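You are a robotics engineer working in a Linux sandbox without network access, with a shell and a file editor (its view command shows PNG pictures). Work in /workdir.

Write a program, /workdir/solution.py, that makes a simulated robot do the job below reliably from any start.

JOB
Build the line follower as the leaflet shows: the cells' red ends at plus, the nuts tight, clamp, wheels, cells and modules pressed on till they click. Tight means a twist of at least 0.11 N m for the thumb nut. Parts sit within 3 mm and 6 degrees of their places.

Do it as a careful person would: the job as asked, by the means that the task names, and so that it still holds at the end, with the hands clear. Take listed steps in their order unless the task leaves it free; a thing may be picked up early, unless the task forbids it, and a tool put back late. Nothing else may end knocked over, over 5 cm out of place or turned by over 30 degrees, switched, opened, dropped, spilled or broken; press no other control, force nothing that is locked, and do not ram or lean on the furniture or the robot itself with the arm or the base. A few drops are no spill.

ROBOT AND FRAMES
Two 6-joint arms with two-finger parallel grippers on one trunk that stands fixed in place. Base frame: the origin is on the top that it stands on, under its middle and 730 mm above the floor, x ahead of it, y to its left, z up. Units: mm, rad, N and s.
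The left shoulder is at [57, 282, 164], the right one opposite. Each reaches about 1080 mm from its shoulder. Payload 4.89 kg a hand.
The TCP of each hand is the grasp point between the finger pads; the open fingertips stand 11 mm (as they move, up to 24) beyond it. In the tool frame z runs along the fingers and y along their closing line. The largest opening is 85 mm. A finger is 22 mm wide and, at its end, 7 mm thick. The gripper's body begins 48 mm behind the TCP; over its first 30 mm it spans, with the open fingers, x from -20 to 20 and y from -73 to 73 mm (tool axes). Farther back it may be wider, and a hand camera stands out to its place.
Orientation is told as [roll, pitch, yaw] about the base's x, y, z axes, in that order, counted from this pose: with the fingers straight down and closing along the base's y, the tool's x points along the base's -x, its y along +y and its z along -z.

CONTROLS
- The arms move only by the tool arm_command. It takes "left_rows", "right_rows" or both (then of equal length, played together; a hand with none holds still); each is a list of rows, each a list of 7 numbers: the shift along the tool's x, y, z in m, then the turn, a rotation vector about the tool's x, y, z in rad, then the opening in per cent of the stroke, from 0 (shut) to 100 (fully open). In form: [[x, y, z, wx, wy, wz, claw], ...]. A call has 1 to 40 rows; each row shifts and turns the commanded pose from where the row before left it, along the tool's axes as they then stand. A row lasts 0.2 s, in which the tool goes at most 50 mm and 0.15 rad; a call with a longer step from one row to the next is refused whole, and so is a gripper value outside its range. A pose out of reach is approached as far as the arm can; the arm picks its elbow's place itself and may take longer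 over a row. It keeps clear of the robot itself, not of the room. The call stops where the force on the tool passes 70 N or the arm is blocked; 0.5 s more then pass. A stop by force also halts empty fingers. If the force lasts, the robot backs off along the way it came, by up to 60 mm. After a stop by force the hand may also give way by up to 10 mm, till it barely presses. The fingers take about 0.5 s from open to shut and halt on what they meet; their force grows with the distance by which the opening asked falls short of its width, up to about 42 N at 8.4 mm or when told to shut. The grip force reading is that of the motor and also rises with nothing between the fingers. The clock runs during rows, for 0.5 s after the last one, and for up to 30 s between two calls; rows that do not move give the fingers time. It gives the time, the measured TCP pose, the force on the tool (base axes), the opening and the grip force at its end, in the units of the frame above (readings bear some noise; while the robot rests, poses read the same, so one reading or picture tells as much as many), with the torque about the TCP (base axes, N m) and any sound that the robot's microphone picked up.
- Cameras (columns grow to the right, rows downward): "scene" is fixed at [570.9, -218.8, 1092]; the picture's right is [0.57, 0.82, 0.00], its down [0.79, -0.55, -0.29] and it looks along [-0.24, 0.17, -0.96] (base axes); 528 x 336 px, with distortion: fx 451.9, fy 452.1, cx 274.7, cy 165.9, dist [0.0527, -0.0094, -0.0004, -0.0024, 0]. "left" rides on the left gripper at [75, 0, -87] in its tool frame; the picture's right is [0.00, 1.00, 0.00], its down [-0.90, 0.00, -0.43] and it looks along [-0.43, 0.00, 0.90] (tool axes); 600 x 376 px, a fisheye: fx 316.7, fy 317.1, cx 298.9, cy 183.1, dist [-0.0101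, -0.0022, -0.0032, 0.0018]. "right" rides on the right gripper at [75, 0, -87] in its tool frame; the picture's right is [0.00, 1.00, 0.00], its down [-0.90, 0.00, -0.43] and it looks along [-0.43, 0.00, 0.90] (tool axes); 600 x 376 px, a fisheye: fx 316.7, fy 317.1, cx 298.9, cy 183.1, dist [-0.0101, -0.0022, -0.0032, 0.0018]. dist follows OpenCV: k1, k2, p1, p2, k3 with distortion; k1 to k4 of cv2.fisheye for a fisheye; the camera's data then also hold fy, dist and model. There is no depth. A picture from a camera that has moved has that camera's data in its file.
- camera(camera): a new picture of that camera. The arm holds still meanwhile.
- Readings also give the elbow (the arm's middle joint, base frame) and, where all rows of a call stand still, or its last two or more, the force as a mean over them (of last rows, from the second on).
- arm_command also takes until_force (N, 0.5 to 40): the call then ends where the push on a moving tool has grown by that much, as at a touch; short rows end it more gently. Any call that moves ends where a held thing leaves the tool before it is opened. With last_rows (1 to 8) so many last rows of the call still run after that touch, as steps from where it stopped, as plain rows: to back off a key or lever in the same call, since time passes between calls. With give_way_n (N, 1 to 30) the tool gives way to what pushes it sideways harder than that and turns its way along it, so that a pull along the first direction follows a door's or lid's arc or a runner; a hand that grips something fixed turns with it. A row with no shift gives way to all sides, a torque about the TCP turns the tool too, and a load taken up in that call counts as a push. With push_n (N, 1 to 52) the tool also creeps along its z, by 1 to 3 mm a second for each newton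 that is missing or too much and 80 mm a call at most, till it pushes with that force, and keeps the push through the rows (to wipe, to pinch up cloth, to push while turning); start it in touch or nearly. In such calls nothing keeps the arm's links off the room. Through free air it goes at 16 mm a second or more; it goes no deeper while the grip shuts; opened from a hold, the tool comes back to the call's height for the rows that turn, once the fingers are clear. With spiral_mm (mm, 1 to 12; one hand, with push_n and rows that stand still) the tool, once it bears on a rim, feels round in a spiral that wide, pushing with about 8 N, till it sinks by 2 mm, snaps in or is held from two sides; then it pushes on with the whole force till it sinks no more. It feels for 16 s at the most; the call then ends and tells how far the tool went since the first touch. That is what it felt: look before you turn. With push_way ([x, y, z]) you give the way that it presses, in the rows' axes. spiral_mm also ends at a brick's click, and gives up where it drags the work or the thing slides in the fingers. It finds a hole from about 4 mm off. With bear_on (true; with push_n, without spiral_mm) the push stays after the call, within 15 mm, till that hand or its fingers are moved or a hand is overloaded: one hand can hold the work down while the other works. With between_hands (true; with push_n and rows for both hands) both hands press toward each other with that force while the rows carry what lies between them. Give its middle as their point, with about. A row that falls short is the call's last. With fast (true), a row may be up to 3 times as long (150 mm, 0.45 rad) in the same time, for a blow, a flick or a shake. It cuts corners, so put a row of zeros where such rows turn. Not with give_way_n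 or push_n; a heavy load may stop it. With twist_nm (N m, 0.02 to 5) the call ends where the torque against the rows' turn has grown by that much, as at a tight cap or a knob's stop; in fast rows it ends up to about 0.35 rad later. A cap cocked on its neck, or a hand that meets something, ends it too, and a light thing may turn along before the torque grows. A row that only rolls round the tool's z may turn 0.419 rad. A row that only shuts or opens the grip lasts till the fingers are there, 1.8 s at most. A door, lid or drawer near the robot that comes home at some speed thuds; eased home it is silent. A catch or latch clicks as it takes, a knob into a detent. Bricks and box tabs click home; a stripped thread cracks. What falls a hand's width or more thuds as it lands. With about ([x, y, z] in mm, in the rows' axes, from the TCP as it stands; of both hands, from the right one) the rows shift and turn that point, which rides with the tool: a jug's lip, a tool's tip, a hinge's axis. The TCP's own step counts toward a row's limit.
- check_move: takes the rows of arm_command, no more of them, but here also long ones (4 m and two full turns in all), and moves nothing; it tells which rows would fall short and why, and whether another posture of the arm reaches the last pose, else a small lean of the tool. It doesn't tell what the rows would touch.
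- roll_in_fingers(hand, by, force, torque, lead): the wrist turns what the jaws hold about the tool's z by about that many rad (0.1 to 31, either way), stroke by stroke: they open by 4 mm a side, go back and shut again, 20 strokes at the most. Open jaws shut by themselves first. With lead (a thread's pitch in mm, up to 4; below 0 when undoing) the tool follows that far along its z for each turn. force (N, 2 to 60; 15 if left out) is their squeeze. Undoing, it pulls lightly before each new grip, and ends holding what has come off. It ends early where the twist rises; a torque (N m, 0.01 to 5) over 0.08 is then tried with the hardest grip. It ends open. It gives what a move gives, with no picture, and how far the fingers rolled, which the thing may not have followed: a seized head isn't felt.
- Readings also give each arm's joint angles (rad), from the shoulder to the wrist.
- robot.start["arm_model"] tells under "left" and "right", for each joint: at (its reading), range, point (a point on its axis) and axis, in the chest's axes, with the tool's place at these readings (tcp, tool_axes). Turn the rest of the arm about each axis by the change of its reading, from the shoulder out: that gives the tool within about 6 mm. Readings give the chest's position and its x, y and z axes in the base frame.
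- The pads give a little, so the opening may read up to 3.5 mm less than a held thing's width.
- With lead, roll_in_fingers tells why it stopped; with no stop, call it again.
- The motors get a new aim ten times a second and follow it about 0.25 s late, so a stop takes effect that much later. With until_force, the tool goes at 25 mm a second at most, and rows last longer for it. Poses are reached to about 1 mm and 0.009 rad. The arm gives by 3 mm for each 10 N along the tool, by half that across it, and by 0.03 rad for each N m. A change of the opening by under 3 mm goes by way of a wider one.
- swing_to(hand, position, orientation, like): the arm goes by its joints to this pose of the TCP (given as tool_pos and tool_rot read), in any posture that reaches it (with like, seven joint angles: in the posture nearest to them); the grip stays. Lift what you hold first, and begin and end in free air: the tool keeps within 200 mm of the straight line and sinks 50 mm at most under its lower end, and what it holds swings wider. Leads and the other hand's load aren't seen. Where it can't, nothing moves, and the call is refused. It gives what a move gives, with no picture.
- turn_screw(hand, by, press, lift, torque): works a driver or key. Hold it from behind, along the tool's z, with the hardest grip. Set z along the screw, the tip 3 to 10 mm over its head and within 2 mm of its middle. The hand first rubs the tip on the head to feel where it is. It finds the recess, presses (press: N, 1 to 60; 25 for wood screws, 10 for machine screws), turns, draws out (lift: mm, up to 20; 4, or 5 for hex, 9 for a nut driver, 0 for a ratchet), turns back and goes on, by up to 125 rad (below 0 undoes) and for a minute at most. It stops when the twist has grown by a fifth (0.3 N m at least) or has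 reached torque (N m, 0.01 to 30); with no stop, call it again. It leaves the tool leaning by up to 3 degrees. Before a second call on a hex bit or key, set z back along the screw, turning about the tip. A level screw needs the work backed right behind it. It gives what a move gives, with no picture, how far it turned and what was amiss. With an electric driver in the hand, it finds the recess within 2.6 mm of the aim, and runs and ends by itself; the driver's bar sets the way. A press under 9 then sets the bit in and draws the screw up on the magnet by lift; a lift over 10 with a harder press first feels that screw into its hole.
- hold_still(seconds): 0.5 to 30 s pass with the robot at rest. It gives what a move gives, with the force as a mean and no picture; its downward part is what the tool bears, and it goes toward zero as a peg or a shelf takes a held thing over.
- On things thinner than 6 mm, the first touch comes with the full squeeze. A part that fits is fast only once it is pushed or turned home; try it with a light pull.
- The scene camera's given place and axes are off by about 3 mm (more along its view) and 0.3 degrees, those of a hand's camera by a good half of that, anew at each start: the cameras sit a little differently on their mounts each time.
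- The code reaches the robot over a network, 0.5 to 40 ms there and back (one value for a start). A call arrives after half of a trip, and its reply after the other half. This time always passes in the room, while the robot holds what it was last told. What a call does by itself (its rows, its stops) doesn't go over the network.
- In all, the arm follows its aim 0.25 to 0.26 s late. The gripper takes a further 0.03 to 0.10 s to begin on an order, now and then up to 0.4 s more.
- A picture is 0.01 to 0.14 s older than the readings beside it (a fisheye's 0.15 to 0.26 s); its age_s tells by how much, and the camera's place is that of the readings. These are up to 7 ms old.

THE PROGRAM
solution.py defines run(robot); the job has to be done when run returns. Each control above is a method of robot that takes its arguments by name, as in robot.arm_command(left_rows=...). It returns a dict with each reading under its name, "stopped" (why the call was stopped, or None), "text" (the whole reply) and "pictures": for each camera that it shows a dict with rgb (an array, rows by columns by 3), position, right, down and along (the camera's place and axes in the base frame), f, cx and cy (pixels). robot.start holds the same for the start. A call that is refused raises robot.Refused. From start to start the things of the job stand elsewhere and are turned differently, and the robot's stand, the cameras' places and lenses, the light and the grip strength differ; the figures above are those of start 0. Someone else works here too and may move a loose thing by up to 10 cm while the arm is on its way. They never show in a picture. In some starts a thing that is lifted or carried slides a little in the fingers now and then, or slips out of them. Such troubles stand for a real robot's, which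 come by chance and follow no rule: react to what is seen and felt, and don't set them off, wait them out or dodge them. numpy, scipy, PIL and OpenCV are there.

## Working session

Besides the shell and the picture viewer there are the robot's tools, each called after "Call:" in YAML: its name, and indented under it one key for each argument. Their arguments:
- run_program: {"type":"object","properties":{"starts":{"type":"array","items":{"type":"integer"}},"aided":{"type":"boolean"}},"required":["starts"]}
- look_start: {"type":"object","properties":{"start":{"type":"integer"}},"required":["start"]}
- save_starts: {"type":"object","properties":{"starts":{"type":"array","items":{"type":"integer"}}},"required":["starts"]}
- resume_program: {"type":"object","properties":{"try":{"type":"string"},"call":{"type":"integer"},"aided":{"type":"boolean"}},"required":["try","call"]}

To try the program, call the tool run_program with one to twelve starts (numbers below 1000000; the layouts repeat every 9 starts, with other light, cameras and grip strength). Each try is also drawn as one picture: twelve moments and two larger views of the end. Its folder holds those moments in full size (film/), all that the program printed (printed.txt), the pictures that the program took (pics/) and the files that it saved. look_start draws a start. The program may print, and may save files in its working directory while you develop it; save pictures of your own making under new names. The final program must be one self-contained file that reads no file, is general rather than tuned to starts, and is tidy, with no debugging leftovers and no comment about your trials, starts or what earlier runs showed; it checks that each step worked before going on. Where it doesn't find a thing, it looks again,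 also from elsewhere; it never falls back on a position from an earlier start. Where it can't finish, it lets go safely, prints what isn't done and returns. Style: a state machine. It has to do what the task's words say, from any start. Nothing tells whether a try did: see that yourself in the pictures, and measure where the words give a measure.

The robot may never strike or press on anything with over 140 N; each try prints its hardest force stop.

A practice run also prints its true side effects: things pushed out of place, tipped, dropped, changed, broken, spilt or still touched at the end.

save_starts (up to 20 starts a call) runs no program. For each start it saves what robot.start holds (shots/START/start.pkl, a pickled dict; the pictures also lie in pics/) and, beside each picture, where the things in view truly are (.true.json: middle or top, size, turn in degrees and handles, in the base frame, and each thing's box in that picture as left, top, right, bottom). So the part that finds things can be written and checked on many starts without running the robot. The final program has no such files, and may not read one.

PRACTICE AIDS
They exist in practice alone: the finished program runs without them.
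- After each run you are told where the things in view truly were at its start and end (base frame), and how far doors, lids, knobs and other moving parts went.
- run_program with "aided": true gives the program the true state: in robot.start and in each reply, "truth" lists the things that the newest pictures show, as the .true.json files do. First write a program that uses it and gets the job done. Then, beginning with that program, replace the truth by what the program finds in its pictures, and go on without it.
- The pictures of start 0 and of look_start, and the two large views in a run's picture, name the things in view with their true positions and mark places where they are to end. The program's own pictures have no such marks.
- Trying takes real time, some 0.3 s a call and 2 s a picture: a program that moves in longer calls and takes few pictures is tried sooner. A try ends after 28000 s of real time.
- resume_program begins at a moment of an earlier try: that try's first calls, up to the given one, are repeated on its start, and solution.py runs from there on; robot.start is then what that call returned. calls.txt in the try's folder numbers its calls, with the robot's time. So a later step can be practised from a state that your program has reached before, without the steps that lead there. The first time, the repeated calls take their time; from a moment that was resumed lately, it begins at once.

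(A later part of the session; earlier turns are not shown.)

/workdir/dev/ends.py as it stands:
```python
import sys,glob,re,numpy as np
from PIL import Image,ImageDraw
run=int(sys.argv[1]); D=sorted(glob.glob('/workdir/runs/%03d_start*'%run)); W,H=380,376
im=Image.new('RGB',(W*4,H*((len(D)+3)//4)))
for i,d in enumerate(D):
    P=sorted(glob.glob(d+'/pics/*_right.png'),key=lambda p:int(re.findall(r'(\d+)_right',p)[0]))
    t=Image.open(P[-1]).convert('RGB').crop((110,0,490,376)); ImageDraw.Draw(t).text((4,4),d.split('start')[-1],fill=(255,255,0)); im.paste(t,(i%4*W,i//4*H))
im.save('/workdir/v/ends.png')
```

Call:
run_program:
  starts: [90138,2148,36149,77150,143151,288152,364153,409154,577155,651156,738157,864158]

```text
start 90138: the program ran to its end; ended at 1110 s after 645 calls; force stops 0; side effects: none; picture: runs/047_start90138/film.png
truly, at the start (base frame, mm): drive motor middle [203.0, -171.0, 20.0], turned 135.0 degrees; drive motor middle [482.0, 108.0, 20.0], turned 135.0 degrees; top deck middle [81.0, -209.0, 17.0], turned 45.0 degrees; deck pillar middle [173.0, -350.0, 27.0], turned 45.0 degrees; deck pillar middle [210.0, -313.0, 27.0], turned 45.0 degrees; deck pillar middle [247.0, -276.0, 27.0], turned 45.0 degrees; deck pillar middle [284.0, -240.0, 27.0], turned 45.0 degrees; motor clamp middle [468.0, 281.0, 14.0], turned 45.0 degrees; drive wheel middle [125.0, -100.0, 37.0], turned 135.0 degrees; drive wheel middle [411.0, 186.0, 37.0], turned 135.0 degrees; robot cell middle [508.0, 242.0, 18.0], turned 45.0 degrees; robot cell middle [547.0, 203.0, 18.0], turned -135.0 degrees; line sensor middle [336.0, -187.0, 15.0], turned 45.0 degrees; thumb nut middle [562.0, 18.0, 16.0], turned 45.0 degrees; thumb nut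 middle [599.0, 54.0, 16.0], turned 45.0 degrees; thumb nut middle [636.0, 91.0, 16.0], turned 45.0 degrees
truly, at the end (base frame, mm): drive motor middle [279.0, -24.0, 39.0], turned 135.0 degrees; drive motor middle [334.0, 32.0, 39.0], turned 135.0 degrees; top deck middle [327.0, -18.0, 71.0], turned 45.0 degrees; deck pillar middle [404.0, -46.0, 46.0], turned 64.0 degrees; deck pillar middle [356.0, -94.0, 46.0], turned 28.0 degrees; motor clamp middle [307.0, 3.0, 56.0], turned 45.0 degrees; drive wheel middle [253.0, -22.0, 39.0], turned 135.0 degrees; drive wheel middle [332.0, 57.0, 39.0], turned 135.0 degrees; robot cell middle [344.0, -33.0, 39.0], turned 45.0 degrees; robot cell middle [366.0, -55.0, 39.0], turned 45.0 degrees; line sensor middle [397.0, -87.0, 34.0], turned 45.0 degrees; thumb nut middle [356.0, -94.0, 75.0], turned 3.0 degrees; thumb nut middle [300.0, 59.0, 75.0], turned 30.0 degrees; thumb nut middle [252.0, 11.0, 75.0], turned 38.0 degrees; thumb nut middle [404.0, -46.0, 75.0], turned 7.0 degrees; robot controller middle [327.0, -18.0, 79.0], turned 45.0 degrees
The line follower is built.

start 2148: the program ran to its end; ended at 1077 s after 620 calls; force stops 0; side effects: none; picture: runs/047_start2148/film.png
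truly, at the start (base frame, mm): drive motor middle [203.0, -171.0, 20.0], turned 135.0 degrees; drive motor middle [482.0, 108.0, 20.0], turned 135.0 degrees; top deck middle [81.0, -209.0, 17.0], turned 45.0 degrees; deck pillar middle [173.0, -350.0, 27.0], turned 45.0 degrees; deck pillar middle [210.0, -313.0, 27.0], turned 45.0 degrees; deck pillar middle [247.0, -276.0, 27.0], turned 45.0 degrees; deck pillar middle [284.0, -240.0, 27.0], turned 45.0 degrees; motor clamp middle [468.0, 281.0, 14.0], turned 45.0 degrees; drive wheel middle [125.0, -100.0, 37.0], turned 135.0 degrees; drive wheel middle [411.0, 186.0, 37.0], turned 135.0 degrees; robot cell middle [508.0, 242.0, 18.0], turned 45.0 degrees; robot cell middle [547.0, 203.0, 18.0], turned -135.0 degrees; line sensor middle [336.0, -187.0, 15.0], turned 45.0 degrees; thumb nut middle [562.0, 18.0, 16.0], turned 45.0 degrees; thumb nut middle [599.0, 54.0, 16.0], turned 45.0 degrees; thumb nut middle [636.0, 91.0, 16.0], turned 45.0 degrees
truly, at the end (base frame, mm): drive motor middle [279.0, -24.0, 39.0], turned 135.0 degrees; drive motor middle [334.0, 32.0, 39.0], turned 135.0 degrees; top deck middle [328.0, -18.0, 71.0], turned 46.0 degrees; deck pillar middle [405.0, -45.0, 46.0], turned 68.0 degrees; deck pillar middle [357.0, -94.0, 46.0], turned -18.0 degrees; motor clamp middle [307.0, 3.0, 56.0], turned 45.0 degrees; drive wheel middle [253.0, -23.0, 39.0], turned 135.0 degrees; drive wheel middle [332.0, 58.0, 39.0], turned 135.0 degrees; robot cell middle [344.0, -33.0, 39.0], turned 45.0 degrees; robot cell middle [366.0, -55.0, 39.0], turned 45.0 degrees; line sensor middle [398.0, -87.0, 34.0], turned 46.0 degrees; thumb nut middle [252.0, 10.0, 75.0], turned 42.0 degrees;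 thumb nut middle [357.0, -94.0, 75.0], turned 15.0 degrees; thumb nut middle [300.0, 59.0, 75.0], turned 23.0 degrees; thumb nut middle [405.0, -45.0, 75.0], turned 20.0 degrees; robot controller middle [328.0, -18.0, 79.0], turned 46.0 degrees
The line follower is built.

start 36149: the program ran to its end; ended at 1182 s after 675 calls; force stops 0; side effects: none; picture: runs/047_start36149/film.png
truly, at the start (base frame, mm): drive motor middle [274.0, -100.0, 20.0], turned 135.0 degrees; drive motor middle [553.0, 179.0, 20.0], turned 135.0 degrees; top deck middle [152.0, -138.0, 17.0], turned 45.0 degrees; deck pillar middle [244.0, -279.0, 27.0], turned 45.0 degrees; deck pillar middle [281.0, -243.0, 27.0], turned 45.0 degrees; deck pillar middle [317.0, -206.0, 27.0], turned 45.0 degrees; deck pillar middle [354.0, -169.0, 27.0], turned 45.0 degrees; motor clamp middle [539.0, 352.0, 14.0], turned 45.0 degrees; drive wheel middle [196.0, -30.0, 37.0], turned 135.0 degrees; drive wheel middle [482.0, 257.0, 37.0], turned 135.0 degrees; robot cell middle [578.0, 313.0, 18.0], turned 45.0 degrees; robot cell middle [617.0, 274.0, 18.0], turned -135.0 degrees; line sensor middle [407.0, -117.0, 15.0], turned 45.0 degrees; thumb nut middle [633.0, 88.0, 16.0], turned 45.0 degrees; thumb nut middle [670.0, 125.0, 16.0], turned 45.0 degrees; thumb nut middle [706.0, 162.0, 16.0], turned 45.0 degrees
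truly, at the end (base frame, mm): drive motor middle [349.0, 46.0, 39.0], turned 136.0 degrees; drive motor middle [404.0, 102.0, 39.0], turned 136.0 degrees; top deck middle [398.0, 53.0, 71.0], turned 46.0 degrees; deck pillar middle [475.0, 25.0, 46.0], turned 65.0 degrees; deck pillar middle [428.0, -23.0, 46.0], turned 51.0 degrees; deck pillar middle [370.0, 129.0, 46.0], turned 41.0 degrees; motor clamp middle [378.0, 74.0, 56.0], turned 46.0 degrees; drive wheel middle [323.0, 48.0, 39.0], turned 135.0 degrees; drive wheel middle [402.0, 128.0, 39.0], turned 136.0 degrees; robot cell middle [415.0, 37.0, 40.0], turned 46.0 degrees; robot cell middle [437.0, 16.0, 40.0], turned 45.0 degrees; line sensor middle [469.0, -16.0, 34.0], turned 46.0 degrees; thumb nut middle [370.0, 129.0, 75.0], turned 25.0 degrees; thumb nut middle [322.0, 80.0, 75.0], turned 47.0 degrees; thumb nut middle [476.0, 25.0, 75.0], turned 19.0 degrees; thumb nut middle [428.0, -23.0, 75.0], turned -104.0 degrees
carry: the cell slipped out
The line follower is built.

start 77150: the program ran to its end; ended at 1161 s after 690 calls; force stops 0; side effects: none; picture: runs/047_start77150/film.png
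truly, at the start (base frame, mm): drive motor middle [274.0, -100.0, 20.0], turned 135.0 degrees; drive motor middle [553.0, 179.0, 20.0], turned 135.0 degrees; top deck middle [152.0, -138.0, 17.0], turned 45.0 degrees; deck pillar middle [244.0, -279.0, 27.0], turned 45.0 degrees; deck pillar middle [281.0, -243.0, 27.0], turned 45.0 degrees; deck pillar middle [317.0, -206.0, 27.0], turned 45.0 degrees; deck pillar middle [354.0, -169.0, 27.0], turned 45.0 degrees; motor clamp middle [539.0, 352.0, 14.0], turned 45.0 degrees; drive wheel middle [196.0, -30.0, 37.0], turned 135.0 degrees; drive wheel middle [482.0, 257.0, 37.0], turned 135.0 degrees; robot cell middle [578.0, 313.0, 18.0], turned 45.0 degrees; robot cell middle [617.0, 274.0, 18.0], turned -135.0 degrees; line sensor middle [407.0, -117.0, 15.0], turned 45.0 degrees; thumb nut middle [633.0, 88.0, 16.0], turned 45.0 degrees; thumb nut middle [670.0, 125.0, 16.0], turned 45.0 degrees; thumb nut middle [706.0, 162.0, 16.0], turned 45.0 degrees
truly, at the end (base frame, mm): drive motor middle [350.0, 46.0, 39.0], turned 135.0 degrees; drive motor middle [405.0, 102.0, 39.0], turned 136.0 degrees; top deck middle [399.0, 52.0, 71.0], turned 45.0 degrees; deck pillar middle [475.0, 25.0, 46.0], turned 46.0 degrees; deck pillar middle [428.0, -23.0, 46.0], turned 39.0 degrees; deck pillar middle [323.0, 80.0, 46.0], turned 73.0 degrees; deck pillar middle [370.0, 129.0, 46.0], turned 46.0 degrees; motor clamp middle [378.0, 74.0, 56.0], turned 45.0 degrees; drive wheel middle [324.0, 48.0, 39.0], turned 135.0 degrees; drive wheel middle [403.0, 128.0, 39.0], turned 136.0 degrees; robot cell middle [415.0, 37.0, 39.0], turned 45.0 degrees; robot cell middle [437.0, 16.0, 39.0], turned 46.0 degrees;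 line sensor middle [469.0, -16.0, 34.0], turned 46.0 degrees; thumb nut middle [323.0, 81.0, 75.0], turned 48.0 degrees; thumb nut middle [370.0, 129.0, 75.0], turned 27.0 degrees; thumb nut middle [476.0, 25.0, 75.0], turned 8.0 degrees
grasp: the thumb nut is not between the fingers
The line follower is built.

start 143151: the program ran to its end; ended at 1069 s after 612 calls; force stops 0; side effects: none; picture: runs/047_start143151/film.png
truly, at the start (base frame, mm): drive motor middle [203.0, -171.0, 20.0], turned 135.0 degrees; drive motor middle [482.0, 108.0, 20.0], turned 135.0 degrees; top deck middle [81.0, -209.0, 17.0], turned 45.0 degrees; deck pillar middle [173.0, -350.0, 27.0], turned 45.0 degrees; deck pillar middle [210.0, -313.0, 27.0], turned 45.0 degrees; deck pillar middle [247.0, -276.0, 27.0], turned 45.0 degrees; deck pillar middle [284.0, -240.0, 27.0], turned 45.0 degrees; motor clamp middle [468.0, 281.0, 14.0], turned 45.0 degrees; drive wheel middle [125.0, -100.0, 37.0], turned 135.0 degrees; drive wheel middle [411.0, 186.0, 37.0], turned 135.0 degrees; robot cell middle [508.0, 242.0, 18.0], turned 45.0 degrees; robot cell middle [547.0, 203.0, 18.0], turned -135.0 degrees; line sensor middle [336.0, -187.0, 15.0], turned 45.0 degrees; thumb nut middle [562.0, 18.0, 16.0], turned 45.0 degrees; thumb nut middle [599.0, 54.0, 16.0], turned 45.0 degrees; thumb nut middle [636.0, 91.0, 16.0], turned 45.0 degrees
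truly, at the end (base frame, mm): drive motor middle [279.0, -25.0, 39.0], turned 135.0 degrees; drive motor middle [335.0, 31.0, 39.0], turned 135.0 degrees; top deck middle [328.0, -18.0, 71.0], turned 45.0 degrees; deck pillar middle [404.0, -46.0, 46.0], turned 70.0 degrees; deck pillar middle [356.0, -94.0, 46.0], turned 43.0 degrees; motor clamp middle [307.0, 3.0, 56.0], turned 45.0 degrees; drive wheel middle [253.0, -23.0, 39.0], turned 135.0 degrees; drive wheel middle [333.0, 57.0, 39.0], turned 135.0 degrees; robot cell middle [344.0, -34.0, 39.0], turned 46.0 degrees; robot cell middle [366.0, -55.0, 39.0], turned 45.0 degrees; line sensor middle [398.0, -87.0, 34.0], turned 46.0 degrees; thumb nut middle [357.0, -94.0, 75.0], turned 6.0 degrees; thumb nut middle [252.0, 10.0, 75.0], turned 44.0 degrees; thumb nut middle [405.0, -46.0, 75.0], turned 10.0 degrees; thumb nut middle [300.0, 58.0, 75.0], turned 38.0 degrees; robot controller middle [328.0, -18.0, 79.0], turned 45.0 degrees
The line follower is built.

start 288152: the program ran to its end; ended at 1057 s after 608 calls; force stops 0; side effects: none; picture: runs/047_start288152/film.png
truly, at the start (base frame, mm): drive motor middle [203.0, -171.0, 20.0], turned 135.0 degrees; drive motor middle [482.0, 108.0, 20.0], turned 135.0 degrees; top deck middle [81.0, -209.0, 17.0], turned 45.0 degrees; deck pillar middle [173.0, -350.0, 27.0], turned 45.0 degrees; deck pillar middle [210.0, -313.0, 27.0], turned 45.0 degrees; deck pillar middle [247.0, -276.0, 27.0], turned 45.0 degrees; deck pillar middle [284.0, -240.0, 27.0], turned 45.0 degrees; motor clamp middle [468.0, 281.0, 14.0], turned 45.0 degrees; drive wheel middle [125.0, -100.0, 37.0], turned 135.0 degrees; drive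 wheel middle [411.0, 186.0, 37.0], turned 135.0 degrees; robot cell middle [508.0, 242.0, 18.0], turned 45.0 degrees; robot cell middle [547.0, 203.0, 18.0], turned -135.0 degrees; line sensor middle [336.0, -187.0, 15.0], turned 45.0 degrees; thumb nut middle [562.0, 18.0, 16.0], turned 45.0 degrees; thumb nut middle [599.0, 54.0, 16.0], turned 45.0 degrees; thumb nut middle [636.0, 91.0, 16.0], turned 45.0 degrees
truly, at the end (base frame, mm): drive motor middle [278.0, -24.0, 39.0], turned 135.0 degrees; drive motor middle [334.0, 32.0, 39.0], turned 135.0 degrees; top deck middle [329.0, -17.0, 71.0], turned 45.0 degrees; deck pillar middle [405.0, -45.0, 46.0], turned 51.0 degrees; deck pillar middle [357.0, -94.0, 46.0], turned 22.0 degrees; motor clamp middle [307.0, 4.0, 56.0], turned 45.0 degrees; drive wheel middle [253.0, -22.0, 39.0], turned 135.0 degrees; drive wheel middle [332.0, 58.0, 39.0], turned 135.0 degrees; robot cell middle [344.0, -33.0, 40.0], turned 45.0 degrees; robot cell middle [366.0, -55.0, 39.0], turned 45.0 degrees; line sensor middle [397.0, -87.0, 34.0], turned 45.0 degrees; thumb nut middle [356.0, -94.0, 75.0], turned 4.0 degrees; thumb nut middle [300.0, 59.0, 75.0], turned 24.0 degrees; thumb nut middle [404.0, -46.0, 75.0], turned 16.0 degrees; thumb nut middle [252.0, 11.0, 75.0], turned 30.0 degrees; robot controller middle [329.0, -17.0, 79.0], turned 45.0 degrees
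The line follower is built.

start 364153: the program ran to its end; ended at 1172 s after 686 calls; force stops 0; side effects: none; picture: runs/047_start364153/film.png
truly, at the start (base frame, mm): drive motor middle [203.0, -171.0, 20.0], turned 135.0 degrees; drive motor middle [482.0, 108.0, 20.0], turned 135.0 degrees; top deck middle [81.0, -209.0, 17.0], turned 45.0 degrees; deck pillar middle [173.0, -350.0, 27.0], turned 45.0 degrees; deck pillar middle [210.0, -313.0, 27.0], turned 45.0 degrees; deck pillar middle [247.0, -276.0, 27.0], turned 45.0 degrees; deck pillar middle [284.0, -240.0, 27.0], turned 45.0 degrees; motor clamp middle [468.0, 281.0, 14.0], turned 45.0 degrees; drive wheel middle [125.0, -100.0, 37.0], turned 135.0 degrees; drive wheel middle [411.0, 186.0, 37.0], turned 135.0 degrees; robot cell middle [508.0, 242.0, 18.0], turned 45.0 degrees; robot cell middle [547.0, 203.0, 18.0], turned -135.0 degrees; line sensor middle [336.0, -187.0, 15.0], turned 45.0 degrees; thumb nut middle [562.0, 18.0, 16.0], turned 45.0 degrees; thumb nut middle [599.0, 54.0, 16.0], turned 45.0 degrees; thumb nut middle [636.0, 91.0, 16.0], turned 45.0 degrees
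truly, at the end (base frame, mm): drive motor middle [278.0, -25.0, 39.0], turned 136.0 degrees; drive motor middle [334.0, 32.0, 39.0], turned 136.0 degrees; top deck middle [327.0, -18.0, 71.0], turned 46.0 degrees; deck pillar middle [404.0, -46.0, 46.0], turned 66.0 degrees; deck pillar middle [357.0, -93.0, 46.0], turned 43.0 degrees; motor clamp middle [307.0, 3.0, 56.0], turned 45.0 degrees; drive wheel middle [253.0, -23.0, 39.0], turned 136.0 degrees; drive wheel middle [332.0, 58.0, 39.0], turned 136.0 degrees; robot cell middle [344.0, -33.0, 39.0], turned 46.0 degrees; robot cell middle [366.0, -55.0, 40.0], turned 46.0 degrees; line sensor middle [398.0, -87.0, 34.0], turned 45.0 degrees; thumb nut middle [299.0, 58.0, 75.0], turned 34.0 degrees; thumb nut middle [357.0, -94.0, 75.0], turned 0.0 degrees; thumb nut middle [405.0, -45.0, 75.0], turned 5.0 degrees; thumb nut middle [252.0, 10.0, 75.0], turned 43.0 degrees; robot controller middle [327.0, -18.0, 79.0], turned 46.0 degrees
grasp: the motor is not between the fingers
The line follower is built.

start 409154: the program ran to its end; ended at 1138 s after 663 calls; force stops 0; side effects: none; picture: runs/047_start409154/film.png
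truly, at the start (base frame, mm): drive motor middle [274.0, -100.0, 20.0], turned 135.0 degrees; drive motor middle [553.0, 179.0, 20.0], turned 135.0 degrees; top deck middle [152.0, -138.0, 17.0], turned 45.0 degrees; deck pillar middle [244.0, -279.0, 27.0], turned 45.0 degrees; deck pillar middle [281.0, -243.0, 27.0], turned 45.0 degrees; deck pillar middle [317.0, -206.0, 27.0], turned 45.0 degrees; deck pillar middle [354.0, -169.0, 27.0], turned 45.0 degrees; motor clamp middle [539.0, 352.0, 14.0], turned 45.0 degrees; drive wheel middle [196.0, -30.0, 37.0], turned 135.0 degrees; drive wheel middle [482.0, 257.0, 37.0], turned 135.0 degrees; robot cell middle [578.0, 313.0, 18.0], turned 45.0 degrees; robot cell middle [617.0, 274.0, 18.0], turned -135.0 degrees; line sensor middle [407.0, -117.0, 15.0], turned 45.0 degrees; thumb nut middle [633.0, 88.0, 16.0], turned 45.0 degrees; thumb nut middle [670.0, 125.0, 16.0], turned 45.0 degrees; thumb nut middle [706.0, 162.0, 16.0], turned 45.0 degrees
truly, at the end (base frame, mm): drive motor middle [349.0, 46.0, 39.0], turned 135.0 degrees; drive motor middle [405.0, 103.0, 39.0], turned 135.0 degrees; top deck middle [398.0, 53.0, 71.0], turned 45.0 degrees; deck pillar middle [475.0, 25.0, 46.0], turned 51.0 degrees; deck pillar middle [428.0, -23.0, 46.0], turned 44.0 degrees; deck pillar middle [323.0, 81.0, 46.0], turned 74.0 degrees; motor clamp middle [377.0, 74.0, 56.0], turned 45.0 degrees; drive wheel middle [323.0, 48.0, 39.0], turned 135.0 degrees; drive wheel middle [403.0, 129.0, 39.0], turned 136.0 degrees; robot cell middle [415.0, 38.0, 39.0], turned 45.0 degrees; robot cell middle [437.0, 16.0, 39.0], turned 45.0 degrees; line sensor middle [469.0, -16.0, 34.0], turned 45.0 degrees;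 thumb nut middle [322.0, 81.0, 75.0], turned 44.0 degrees; thumb nut middle [370.0, 129.0, 75.0], turned 34.0 degrees; thumb nut middle [475.0, 25.0, 75.0], turned 6.0 degrees; thumb nut middle [428.0, -23.0, 75.0], turned 8.0 degrees
carry: the motor slipped out
The line follower is built.

start 577155: the program ran to its end; ended at 1186 s after 674 calls; force stops 0; side effects: none; picture: runs/047_start577155/film.png
truly, at the start (base frame, mm): drive motor middle [203.0, -171.0, 20.0], turned 135.0 degrees; drive motor middle [482.0, 108.0, 20.0], turned 135.0 degrees; top deck middle [81.0, -209.0, 17.0], turned 45.0 degrees; deck pillar middle [173.0, -350.0, 27.0], turned 45.0 degrees; deck pillar middle [210.0, -313.0, 27.0], turned 45.0 degrees; deck pillar middle [247.0, -276.0, 27.0], turned 45.0 degrees; deck pillar middle [284.0, -240.0, 27.0], turned 45.0 degrees; motor clamp middle [468.0, 281.0, 14.0], turned 45.0 degrees; drive wheel middle [125.0, -100.0, 37.0], turned 135.0 degrees; drive wheel middle [411.0, 186.0, 37.0], turned 135.0 degrees; robot cell middle [508.0, 242.0, 18.0], turned 45.0 degrees; robot cell middle [547.0, 203.0, 18.0], turned -135.0 degrees; line sensor middle [336.0, -187.0, 15.0], turned 45.0 degrees; thumb nut middle [562.0, 18.0, 16.0], turned 45.0 degrees; thumb nut middle [599.0, 54.0, 16.0], turned 45.0 degrees; thumb nut middle [636.0, 91.0, 16.0], turned 45.0 degrees
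truly, at the end (base frame, mm): drive motor middle [279.0, -24.0, 39.0], turned 135.0 degrees; drive motor middle [334.0, 32.0, 39.0], turned 135.0 degrees; top deck middle [327.0, -18.0, 71.0], turned 45.0 degrees; deck pillar middle [404.0, -46.0, 46.0], turned 68.0 degrees; deck pillar middle [357.0, -94.0, 46.0], turned 42.0 degrees; motor clamp middle [307.0, 4.0, 56.0], turned 45.0 degrees; drive wheel middle [253.0, -22.0, 39.0], turned 135.0 degrees; drive wheel middle [332.0, 58.0, 39.0], turned 170.0 degrees; robot cell middle [344.0, -33.0, 40.0], turned 45.0 degrees; robot cell middle [366.0, -55.0, 39.0], turned 45.0 degrees; line sensor middle [398.0, -87.0, 34.0], turned 46.0 degrees; thumb nut middle [252.0, 11.0, 75.0], turned 41.0 degrees; thumb nut middle [357.0, -94.0, 75.0], turned 11.0 degrees; thumb nut middle [300.0, 59.0, 75.0], turned 32.0 degrees; thumb nut middle [405.0, -46.0, 75.0], turned 17.0 degrees; robot controller middle [327.0, -18.0, 79.0], turned 45.0 degrees
carry: the wheel slipped out
carry: the line sensor slipped out
The line follower is built.

start 651156: the program ran to its end; ended at 286 s after 191 calls; force stops 0; side effects: none; picture: runs/047_start651156/film.png
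truly, at the start (base frame, mm): drive motor middle [203.0, -171.0, 20.0], turned 135.0 degrees; drive motor middle [482.0, 108.0, 20.0], turned 135.0 degrees; top deck middle [81.0, -209.0, 17.0], turned 45.0 degrees; deck pillar middle [173.0, -350.0, 27.0], turned 45.0 degrees; deck pillar middle [210.0, -313.0, 27.0], turned 45.0 degrees; deck pillar middle [247.0, -276.0, 27.0], turned 45.0 degrees; deck pillar middle [284.0, -240.0, 27.0], turned 45.0 degrees; motor clamp middle [468.0, 281.0, 14.0], turned 45.0 degrees; drive wheel middle [125.0, -100.0, 37.0], turned 135.0 degrees; drive wheel middle [411.0, 186.0, 37.0], turned 135.0 degrees; robot cell middle [508.0, 242.0, 18.0], turned 45.0 degrees; robot cell middle [547.0, 203.0, 18.0], turned -135.0 degrees; line sensor middle [336.0, -187.0, 15.0], turned 45.0 degrees; thumb nut middle [562.0, 18.0, 16.0], turned 45.0 degrees; thumb nut middle [599.0, 54.0, 16.0], turned 45.0 degrees; thumb nut middle [636.0, 91.0, 16.0], turned 45.0 degrees
truly, at the end (base frame, mm): drive motor middle [280.0, -25.0, 39.0], turned 135.0 degrees; drive motor middle [335.0, 31.0, 39.0], turned 135.0 degrees; top deck middle [81.0, -209.0, 17.0], turned 45.0 degrees; deck pillar middle [173.0, -350.0, 27.0], turned 45.0 degrees; deck pillar middle [210.0, -313.0, 27.0], turned 45.0 degrees; deck pillar middle [247.0, -276.0, 27.0], turned 45.0 degrees; deck pillar middle [284.0, -240.0, 27.0], turned 45.0 degrees; motor clamp middle [307.0, 3.0, 56.0], turned 45.0 degrees; drive wheel middle [228.0, -40.0, 18.0], turned -159.0 degrees; drive wheel middle [411.0, 186.0, 37.0], turned 135.0 degrees; robot cell middle [508.0, 242.0, 18.0], turned 45.0 degrees; robot cell middle [547.0, 203.0, 18.0], turned -135.0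 degrees; line sensor middle [336.0, -187.0, 15.0], turned 45.0 degrees; thumb nut middle [562.0, 18.0, 16.0], turned 45.0 degrees; thumb nut middle [599.0, 54.0, 16.0], turned 45.0 degrees; thumb nut middle [636.0, 91.0, 16.0], turned 45.0 degrees
carry: the wheel slipped out
carry: the wheel slipped out
carry: a pose is out of reach
carry: a pose is out of reach
carry: a pose is out of reach
carry: a pose is out of reach
carry: a pose is out of reach
carry: a pose is out of reach
carry: a pose is out of reach
carry: a pose is out of reach
carry: a pose is out of reach
Not done: first wheel, second wheel, line sensor, cell 1, cell 2, pillar 1, pillar 2, pillar 3, pillar 4, top deck, thumb nut 1, thumb nut 2, thumb nut 3, thumb nut 4, sonar, motor driver, controller

start 738157: the program ran to its end; ended at 1084 s after 614 calls; force stops 0; side effects: none; picture: runs/047_start738157/film.png
truly, at the start (base frame, mm): drive motor middle [203.0, -171.0, 20.0], turned 135.0 degrees; drive motor middle [482.0, 108.0, 20.0], turned 135.0 degrees; top deck middle [81.0, -209.0, 17.0], turned 45.0 degrees; deck pillar middle [173.0, -350.0, 27.0], turned 45.0 degrees; deck pillar middle [210.0, -313.0, 27.0], turned 45.0 degrees; deck pillar middle [247.0, -276.0, 27.0], turned 45.0 degrees; deck pillar middle [284.0, -240.0, 27.0], turned 45.0 degrees; motor clamp middle [468.0, 281.0, 14.0], turned 45.0 degrees; drive wheel middle [125.0, -100.0, 37.0], turned 135.0 degrees; drive wheel middle [411.0, 186.0, 37.0], turned 135.0 degrees; robot cell middle [508.0, 242.0, 18.0], turned 45.0 degrees; robot cell middle [547.0, 203.0, 18.0], turned -135.0 degrees; line sensor middle [336.0, -187.0, 15.0], turned 45.0 degrees; thumb nut middle [562.0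, 18.0, 16.0], turned 45.0 degrees; thumb nut middle [599.0, 54.0, 16.0], turned 45.0 degrees; thumb nut middle [636.0, 91.0, 16.0], turned 45.0 degrees
truly, at the end (base frame, mm): drive motor middle [278.0, -24.0, 39.0], turned 136.0 degrees; drive motor middle [334.0, 32.0, 39.0], turned 136.0 degrees; top deck middle [328.0, -18.0, 71.0], turned 45.0 degrees; deck pillar middle [404.0, -45.0, 46.0], turned 68.0 degrees; deck pillar middle [357.0, -94.0, 46.0], turned 45.0 degrees; motor clamp middle [307.0, 3.0, 56.0], turned 45.0 degrees; drive wheel middle [253.0, -23.0, 39.0], turned 135.0 degrees; drive wheel middle [331.0, 58.0, 39.0], turned 136.0 degrees; robot cell middle [344.0, -33.0, 39.0], turned 46.0 degrees; robot cell middle [366.0, -55.0, 39.0], turned 46.0 degrees; line sensor middle [398.0, -86.0, 34.0], turned 46.0 degrees; thumb nut middle [357.0, -94.0, 75.0], turned 0.0 degrees; thumb nut middle [299.0, 58.0, 75.0], turned 27.0 degrees; thumb nut middle [252.0, 10.0, 75.0], turned 30.0 degrees; thumb nut middle [405.0, -45.0, 75.0], turned 7.0 degrees; robot controller middle [328.0, -18.0, 79.0], turned 46.0 degrees
The line follower is built.

start 864158: the program ran to its end; ended at 1129 s after 669 calls; force stops 0; side effects: none; picture: runs/047_start864158/film.png
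truly, at the start (base frame, mm): drive motor middle [274.0, -100.0, 20.0], turned 135.0 degrees; drive motor middle [553.0, 179.0, 20.0], turned 135.0 degrees; top deck middle [152.0, -138.0, 17.0], turned 45.0 degrees; deck pillar middle [244.0, -279.0, 27.0], turned 45.0 degrees; deck pillar middle [281.0, -243.0, 27.0], turned 45.0 degrees; deck pillar middle [317.0, -206.0, 27.0], turned 45.0 degrees; deck pillar middle [354.0, -169.0, 27.0], turned 45.0 degrees; motor clamp middle [539.0, 352.0, 14.0], turned 45.0 degrees; drive wheel middle [196.0, -30.0, 37.0], turned 135.0 degrees; drive wheel middle [482.0, 257.0, 37.0], turned 135.0 degrees; robot cell middle [578.0, 313.0, 18.0], turned 45.0 degrees; robot cell middle [617.0, 274.0, 18.0], turned -135.0 degrees; line sensor middle [407.0, -117.0, 15.0], turned 45.0 degrees; thumb nut middle [633.0, 88.0, 16.0], turned 45.0 degrees; thumb nut middle [670.0, 125.0, 16.0], turned 45.0 degrees; thumb nut middle [706.0, 162.0, 16.0], turned 45.0 degrees
truly, at the end (base frame, mm): drive motor middle [350.0, 46.0, 39.0], turned 135.0 degrees; drive motor middle [406.0, 102.0, 39.0], turned 135.0 degrees; top deck middle [400.0, 52.0, 71.0], turned 45.0 degrees; deck pillar middle [476.0, 25.0, 46.0], turned 66.0 degrees; deck pillar middle [428.0, -24.0, 46.0], turned 45.0 degrees; deck pillar middle [371.0, 129.0, 46.0], turned 46.0 degrees; deck pillar middle [323.0, 81.0, 46.0], turned 67.0 degrees; motor clamp middle [378.0, 74.0, 56.0], turned 45.0 degrees; drive wheel middle [324.0, 48.0, 39.0], turned 135.0 degrees; drive wheel middle [404.0, 128.0, 39.0], turned 135.0 degrees; robot cell middle [415.0, 37.0, 40.0], turned 45.0 degrees; robot cell middle [437.0, 15.0, 40.0], turned 45.0 degrees;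 line sensor middle [469.0, -17.0, 34.0], turned 45.0 degrees; thumb nut middle [371.0, 129.0, 75.0], turned 85.0 degrees; thumb nut middle [476.0, 24.0, 75.0], turned 5.0 degrees; thumb nut middle [323.0, 81.0, 75.0], turned 46.0 degrees
grasp: the thumb nut is not between the fingers
The line follower is built.
```

```bash
cd /workdir; ls; ls src; wc -l src/*; cmp solution.py dev/solution_v4.py; ls runs/047_start651156; cat runs/047_start651156/printed.txt | tail -40
```

```text
dev
pics
runs
shots
solution.py
src
start0
v
a_geometry.py
b_camera.py
c_arm.py
d_kit.py
e_vision.py
f_search.py
g_plan.py
h_job.py
  176 src/a_geometry.py
   60 src/b_camera.py
  171 src/c_arm.py
  210 src/d_kit.py
  266 src/e_vision.py
  272 src/f_search.py
  261 src/g_plan.py
  495 src/h_job.py
 1911 total
calls.txt
film
film.png
pics
printed.txt
solution.py
carry: the wheel slipped out
carry: the wheel slipped out
carry: a pose is out of reach
carry: a pose is out of reach
carry: a pose is out of reach
carry: a pose is out of reach
carry: a pose is out of reach
carry: a pose is out of reach
carry: a pose is out of reach
carry: a pose is out of reach
carry: a pose is out of reach
Not done: first wheel, second wheel, line sensor, cell 1, cell 2, pillar 1, pillar 2, pillar 3, pillar 4, top deck, thumb nut 1, thumb nut 2, thumb nut 3, thumb nut 4, sonar, motor driver, controller
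```

```bash
cd /workdir; python dev/ends.py 47; ls -la v/ends.png; cat src/f*.py
```

```text
-rw-r--r-- 1 agent agent 2043498 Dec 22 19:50 v/ends.png


# ------------------------------------------------------------------------------------------------
# Finding parts that lie about
# ------------------------------------------------------------------------------------------------


def lowest(kind, T):
    return apply(T, kind.shape.skin)[:, 2].min()


def grounded(kind, T, ground):
    return moved(T, Z * (ground - lowest(kind, T)))


@functools.lru_cache(maxsize=None)
def likenesses(kind, spins=16):
    """The turns of a part that leave it looking the same."""
    turns = [np.eye(4)] + [turn(axis, 180) for axis in kind.flips]
    if kind.round_axis is None:
        return turns
    return [T @ turn(kind.round_axis, 360 * k / spins) for T in turns for k in range(spins)]


def offset(kind, A, B):
    """The least step that takes a part from A to where it looks as at B."""
    return min((gap(A, B @ S) for S in likenesses(kind, 90)), key=lambda step: np.linalg.norm(step[3:]))


@functools.lru_cache(maxsize=None)
def rests(kind):
    """The ways a part can lie on a level surface at height 0, upright first."""
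    found = []
    for T in (np.eye(4), turn(Y, 180), turn(X, 90), turn(X, -90), turn(Y, 90), turn(Y, -90)):
        if not any(np.allclose((T @ S)[2], known[2] * [1, 1, 1, 0]) for S in likenesses(kind, 4) for known in found):
            found.append(grounded(kind, T, 0))
    return found


def levelled(kind, T):
    """The nearest pose in which a side of the part is level; its top stays in place."""
    T = max((T @ S for S in likenesses(kind, 90)), key=lambda T: np.abs(T[2, :3]).max())
    k = np.abs(T[2, :3]).argmax()
    up = T[:3, k] * np.sign(T[2, k])
    return nudged(T, np.r_[(up - Z) * kind.shape.high[k], unit(np.cross(up, Z)) * np.radians(angle_between(up, Z))])


def headings(kind, rest, step):
    """The turns about the vertical that tell apart."""
    if kind.round_axis is not None and abs(rest[2, :3] @ kind.round_axis) > 0.9:
        return [0]
    twin = any(np.allclose(turn(Z, 180) @ rest, rest @ S) for S in likenesses(kind, 4))
    return np.arange(0, 180 if twin else 360, step)


def refine_at_rest(thing, sight, others, ground, searches):
    """Fits a part that lies on the ground. Upright parts stand flat; others, and wheels in their chocks, may lean."""
    flat = (abs(thing.pose[2, 2]) > 0.97 or thing.kind is CELL) and thing.kind is not WHEEL
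    sway = 0.02 if flat else 1.5
    for search in searches:
        thing.pose = grounded(thing.kind, thing.pose, ground)
        refine([thing], [sight], others, (8, 8, 0.02, sway, sway, 20), searches=(search,))


class Search:
    """Looks in one picture for parts on the tray that the known things do not explain."""

    def __init__(self, sight, known, ground):
        self.sight, self.known, self.ground = sight, list(known), ground
        grid, kernel = sight.grid(2), np.ones((3, 3), np.uint8)
        depth, paint, owner = (a.reshape(grid.shape[:2]) for a in trace(sight.eye, sight.rays(grid).reshape(-1, 3), known))
        self.depth = cv2.resize(np.minimum(depth, 1e4), sight.clear.shape[::-1], interpolation=cv2.INTER_NEAREST)
        possible = np.stack([cv2.dilate((paint == k).astype(np.uint8), kernel) for k in range(UNKNOWN + 1)], -1)
        rgb, odds, clear = sight.rgb[::2, ::2], sight.odds[::2, ::2], sight.clear[::2, ::2]
        backdrop = colour_odds(rgb[clear & (owner < 0)])[colour_bins(rgb)] * cv2.dilate((owner < 0).astype(np.uint8), kernel)
        expected = np.where(possible, odds, -9).max(2).astype(np.float32)
        expected = np.where(backdrop > 0, np.maximum(expected, backdrop), expected)
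        on_tray = cv2.erode(((owner == 0) & (paint == TRAY_BLUE)).astype(np.uint8), kernel, iterations=2) > 0
        foreign = cv2.morphologyEx((clear & on_tray & (expected < 1.5)).astype(np.uint8), cv2.MORPH_CLOSE, kernel)
        self.foreign = cv2.morphologyEx(foreign, cv2.MORPH_OPEN, kernel)
        self.inside = cv2.erode(clear.astype(np.uint8), kernel, borderValue=0) > 0
        self.gain = np.clip(sight.odds - cv2.resize(expected, sight.clear.shape[::-1])[..., None], -3, 3)
        self.gain *= (sight.clear & sight.shows(sight.grid(1), 0))[..., None]

    def spots(self):
        """The pixels of each patch of foreign colour that shows whole, the largest first."""
        count, labels = cv2.connectedComponents(self.foreign)
        spots = [np.argwhere(labels == k)[:, ::-1] * 2.0 for k in range(1, count) if self.inside[labels == k].all()]
        return sorted((spot for spot in spots if 4 * len(spot) > 50 * self.scale(spot) ** 2), key=len, reverse=True)

    def scale(self, spot):
        """The pixels that a millimetre takes up at this spot."""
        return self.sight.focal[0] / np.linalg.norm(self.sight.on_level(spot.mean(0), self.ground + 10) - self.sight.eye)

    def plausible(self, kind, spot):
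        """Whether the spot's size and colours suit this kind; of a shiny part only an end may stand out."""
        odds, shape = self.sight.at(self.sight.odds, spot), kind.shape
        matching = odds[:, np.setdiff1d(shape.paint, UNKNOWN)].max(1) > np.minimum(odds.max(1) - 1.5, 1.5)
        narrow, long = np.sort(np.array(cv2.minAreaRect(spot.astype(np.float32))[1]) + 2) / self.scale(spot)
        thin, wide, length = np.sort(shape.high - shape.low)
        return (matching.mean() > 0.55 and 0.55 * (thin if MIRROR in shape.paint else length) < long < 2.6 * shape.reach + 4
                and 0.55 * thin < narrow < 1.3 * np.hypot(thin, wide) + 8)

    def slide(self, kind, T, span):
        """The best place within span pixels for a part that is turned like T: its gain and its pose."""
        sight, steps = self.sight, np.unique(np.rint(np.linspace(-span, span, 15)).astype(int))
        points, paint, area = sight.face(Thing(kind, T), 220)
        x, y = (np.clip(a[:, None] + steps, 0, n - 1) for a, n in zip(np.rint(sight.project(points)).astype(int).T, sight.size))
        gain = self.gain[y[:, None], x[:, :, None], paint[:, None, None]].sum(0) * area
        by = steps[list(np.unravel_index(gain.argmax(), gain.shape))]
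        return gain.max(), pose(sight.on_level(sight.project(T[:3, 3]) + by, T[2, 3]), T[:3, :3])

    def match(self, kind, rest, spot):
        """The best poses near the spot for a part that lies this way, with their gains."""
        centre = self.sight.on_level(spot.mean(0), self.ground + rest[2, 3])
        reach = kind.shape.reach * self.scale(spot)
        span = 0.3 * reach + max(reach - np.linalg.norm(np.ptp(spot, axis=0)) / 2, 0)
        coarse = [self.slide(kind, pose(centre) @ turn(Z, heading) @ pose(R=rest[:3, :3]), span)
                  for heading in headings(kind, rest, 15)]
        coarse.sort(key=lambda pair: -pair[0])
        other_way = [pair for pair in coarse if np.abs(pair[1] - coarse[0][1])[:3, :3].max() > 0.7]
        return [max((self.slide(kind, nudged(T, np.r_[0, 0, 0, Z * a]), span / 6) for a in (-0.09, 0, 0.09)),
                    key=lambda pair: pair[0]) for _, T in coarse[:1] + other_way[:1]]

    def identify(self, spot, kinds, fallen):
        """The part that explains the spot best, or None."""
        guesses = []
        for kind in (kind for kind in kinds if self.plausible(kind, spot)):
            for side, rest in enumerate(rests(kind)[:6 if fallen else kind.sides]):
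                likely = 1 if side < kind.sides else 0.85
                guesses += [(gain * likely, likely, Thing(kind, T)) for gain, T in self.match(kind, rest, spot)]
        guesses.sort(key=lambda guess: -guess[0])
        best, most = None, 0
        for gain, likely, thing in guesses[:6]:
            if gain > max(0, 0.7 * guesses[0][0]):
                refine_at_rest(thing, self.sight, self.known, self.ground, (5, 3, 1.5))
                rating = rate(thing, self.sight, self.known)
                merit = likely * rating.gain * (0.5 + rating.edges)
                if rating.good and rating.seen > 0.8 and merit > most and self.covered(spot, thing) > 0.5:
                    best, most = thing, merit
        return best

    def covered(self, spot, thing):
        return np.mean(trace(self.sight.eye, self.sight.rays(spot), [thing])[2] == 0)

    def parts(self, kinds, fallen):
        found = []
        for spot in self.spots():
            if sum(self.covered(spot, thing) for thing in found) < 0.4:
                thing = self.identify(spot, kinds, fallen)
                if thing:
                    found.append(thing), self.known.append(thing)
        return found


@functools.lru_cache(maxsize=None)
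def aspects(kind):
    """Directions all round a part; for each, points that show from there, their paints and the area of one."""
    shape, steps, k = kind.shape, np.linspace(-1, 1, 61), np.arange(200)
    height = (k + 0.5) / 100 - 1
    directions = np.c_[np.sqrt(1 - height ** 2)[:, None] * np.c_[np.cos(2.4 * k), np.sin(2.4 * k)], height]
    found = []
    for direction in directions:
        eye, across = shape.middle + 250 * direction, np.linalg.svd(direction[None])[2][1:]
        rays = unit(shape.middle + shape.reach * combinations(steps, steps) @ across - eye)
        depth, paint = shape.cast(eye, rays)
        hits = np.flatnonzero(np.isfinite(depth))
        chosen = hits[np.linspace(0, len(hits) - 1, 97).astype(int)]
        found.append((eye + rays[chosen] * depth[chosen, None], paint[chosen], len(hits) * (shape.reach / 30) ** 2 / 97))
    return directions, *map(np.array, zip(*found))


class Hunt:
    """Looks in several pictures for one part that may lie any way, on or beside other things."""

    def __init__(self, kind, sights, known, ground):
        self.kind, self.sights, self.known, self.random = kind, sights, known, np.random.default_rng(0)
        self.searches = [Search(sight, known, ground) for sight in sights]

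    @staticmethod
    def lookup(search, image, points, *paints):
        """The image's values where these points show, and zero for hidden ones."""
        sight, pixels = search.sight, search.sight.project(points)
        shown = sight.shows(pixels) & (np.linalg.norm(points - sight.eye, axis=-1) < sight.at(search.depth, pixels) + 1)
        return sight.at(image, pixels, *paints) * shown

    def seeds(self, area, length, width):
        """The points round this pose at which the pictures best agree on the part's paints."""
        shape, paints = self.kind.shape, np.setdiff1d(self.kind.shape.paint, UNKNOWN)
        points = combinations(np.arange(-length, length, 4), np.arange(-width, width, 4), np.arange(4, 110, 4) - area[2, 3])
        points, seeds = apply(area, points), []
        votes = sum(self.lookup(search, gaussian_filter(search.gain[..., paints].max(2), shape.reach / 5), points)
                    for search in self.searches)
        for _ in range(3):
            seeds.append(points[votes.argmax()])
            votes[np.linalg.norm(points - seeds[-1], axis=1) < shape.reach + 8] = -np.inf
        return seeds

    def gains(self, places, turns):
        directions, points, paints, areas = aspects(self.kind)
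        total = 0
        for search in self.searches:
            k = (np.einsum("ni,nij->nj", search.sight.eye - places, turns) @ directions.T).argmax(1)
            shown = points[k] @ turns.transpose(0, 2, 1) + places[:, None]
            total += areas[k] * self.lookup(search, search.gain, shown, paints[k]).sum(1)
        return total

    def climb(self, places, turns, keep):
        """Improves the best of these poses by ever smaller random steps; the best comes first."""
        best = np.argsort(-self.gains(places, turns))[:keep]
        places, turns, rows = places[best], turns[best], np.arange(keep)
        for size in 0.3 * 0.82 ** np.arange(14):
            steps = self.random.normal(0, size, (keep, 24, 6)) * (np.arange(24) > 0)[:, None]
            places = (places[:, None] + steps[..., :3] * (4 + self.kind.shape.reach / 3)).reshape(-1, 3)
            turns = Rotation.from_rotvec(steps[..., 3:].reshape(-1, 3)).as_matrix() @ np.repeat(turns, 24, 0)
            gains = self.gains(places, turns)
            best = 24 * rows + gains.reshape(keep, 24).argmax(1)
            best = best[np.argsort(-gains[best])]
            places, turns = places[best], turns[best]
        return places, turns

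    def guesses(self, seed):
        """Likely poses at the seed: the best of many random ones, and that one turned onto its other sides."""
        shape, turns = self.kind.shape, Rotation.random(4000, self.random).as_matrix()
        inside = 0.7 * self.random.uniform(shape.low, shape.high, (4000, 3))
        places, turns = self.climb(seed - np.einsum("nij,nj->ni", turns, inside), turns, 30)
        return zip(*self.climb(np.tile(places[0], (24, 1)), turns[0] @ Rotation.create_group("O").as_matrix(), 24))

    def judged(self, guess, sway, likely):
        """The part fitted to the edges near this guess, and its merit, which is zero for a poor fit.

        A pose counts for less where it sinks into other things, and a little more where it is upright."""
        thing = Thing(self.kind, guess, stray=True)
        refine([thing], self.sights, self.known, (6, 6, 6, sway, sway, 15), searches=(5, 3, 2, 1.5))
        ratings = [rate(thing, sight, self.known) for sight in self.sights]
        edges = sum(rating.edges * rating.seen for rating in ratings) / (sum(rating.seen for rating in ratings) + 0.1)
        skin = apply(thing.pose, self.kind.shape.skin)
        sunk = any(other.kind.shape.touches(apply(inverse(other.pose), skin), np.full(len(skin), -1.5)) for other in self.known)
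        likely *= (0.8 if sunk else 1) * (1.05 if thing.pose[2, 2] > 0.9 else 1)
        note("  hunt", thing, likely * sum(rating.gain for rating in ratings), "%.2f" % edges)
        return thing, (edges > 0.5) * edges * likely * max(sum(rating.gain for rating in ratings), 0)

    def find(self, place, hint):
        """The part near this place or at the hinted pose, or None. The hint and level poses are the likelier ones."""
        seeds = self.seeds(pose(place), 130, 130) + [hint[:3, 3] + 5 * Z]
        note("seeds", *seeds)
        poses = np.array([pose(*guess) for seed in seeds for guess in self.guesses(seed)])
        gains, distinct = self.gains(poses[:, :3, 3], poses[:, :3, :3]), []
        for T in poses[np.argsort(-gains)][:np.sum(gains > gains.max() / 2)]:
            if all(np.linalg.norm(offset(self.kind, T, other) * [1, 1, 1, 10, 10, 10]) > 5 for other in distinct):
                distinct.append(T)
        resting = [thing.pose for search in self.searches for thing in search.parts([self.kind], True)]
        level = [levelled(self.kind, T) for T in resting[:2] + distinct[:4]]
        guesses = [(hint, 0.05, 1.4)] + [(T, 0.05, 1.2) for T in level] + [(T, 15, 1) for T in [hint] + resting + distinct[:8]]
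        thing, merit = max((self.judged(*guess) for guess in guesses), key=lambda pair: pair[1])
        return thing if merit else None


def red_plates(view):
    """Where a red plate of the chassis' size shows on blue, as poses that may be half a turn off."""
    r, g, b = np.moveaxis(view.rgb, -1, 0)
    red = cv2.morphologyEx(((r > 1.7 * g) & (r > 1.7 * b) & (r > 50)).astype(np.uint8), cv2.MORPH_OPEN, np.ones((2, 2)))
    count, labels = cv2.connectedComponents(cv2.morphologyEx(red, cv2.MORPH_CLOSE, np.ones((11, 11))))
    found = []
    for k in np.flatnonzero(np.bincount(labels.ravel(), minlength=count)[1:] > 300) + 1:
        patch = (labels == k).astype(np.uint8)
        points = view.on_level(np.argwhere(patch)[:, ::-1].astype(float), PLATE_HEIGHT)[:, :2]
        centre, (wide, long), heading = cv2.minAreaRect(points.astype(np.float32))
        round_it = bluish(view.rgb)[cv2.dilate(patch, np.ones((21, 21))) > patch].mean()
        if 65 < min(wide, long) < 150 < max(wide, long) < 250 and round_it > 0.25:
            found.append((round_it, shift(*centre, PLATE_HEIGHT) @ turn(Z, heading + 90 * (wide > long))))
    return [T for _, T in sorted(found, key=lambda pair: -pair[0])]
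```

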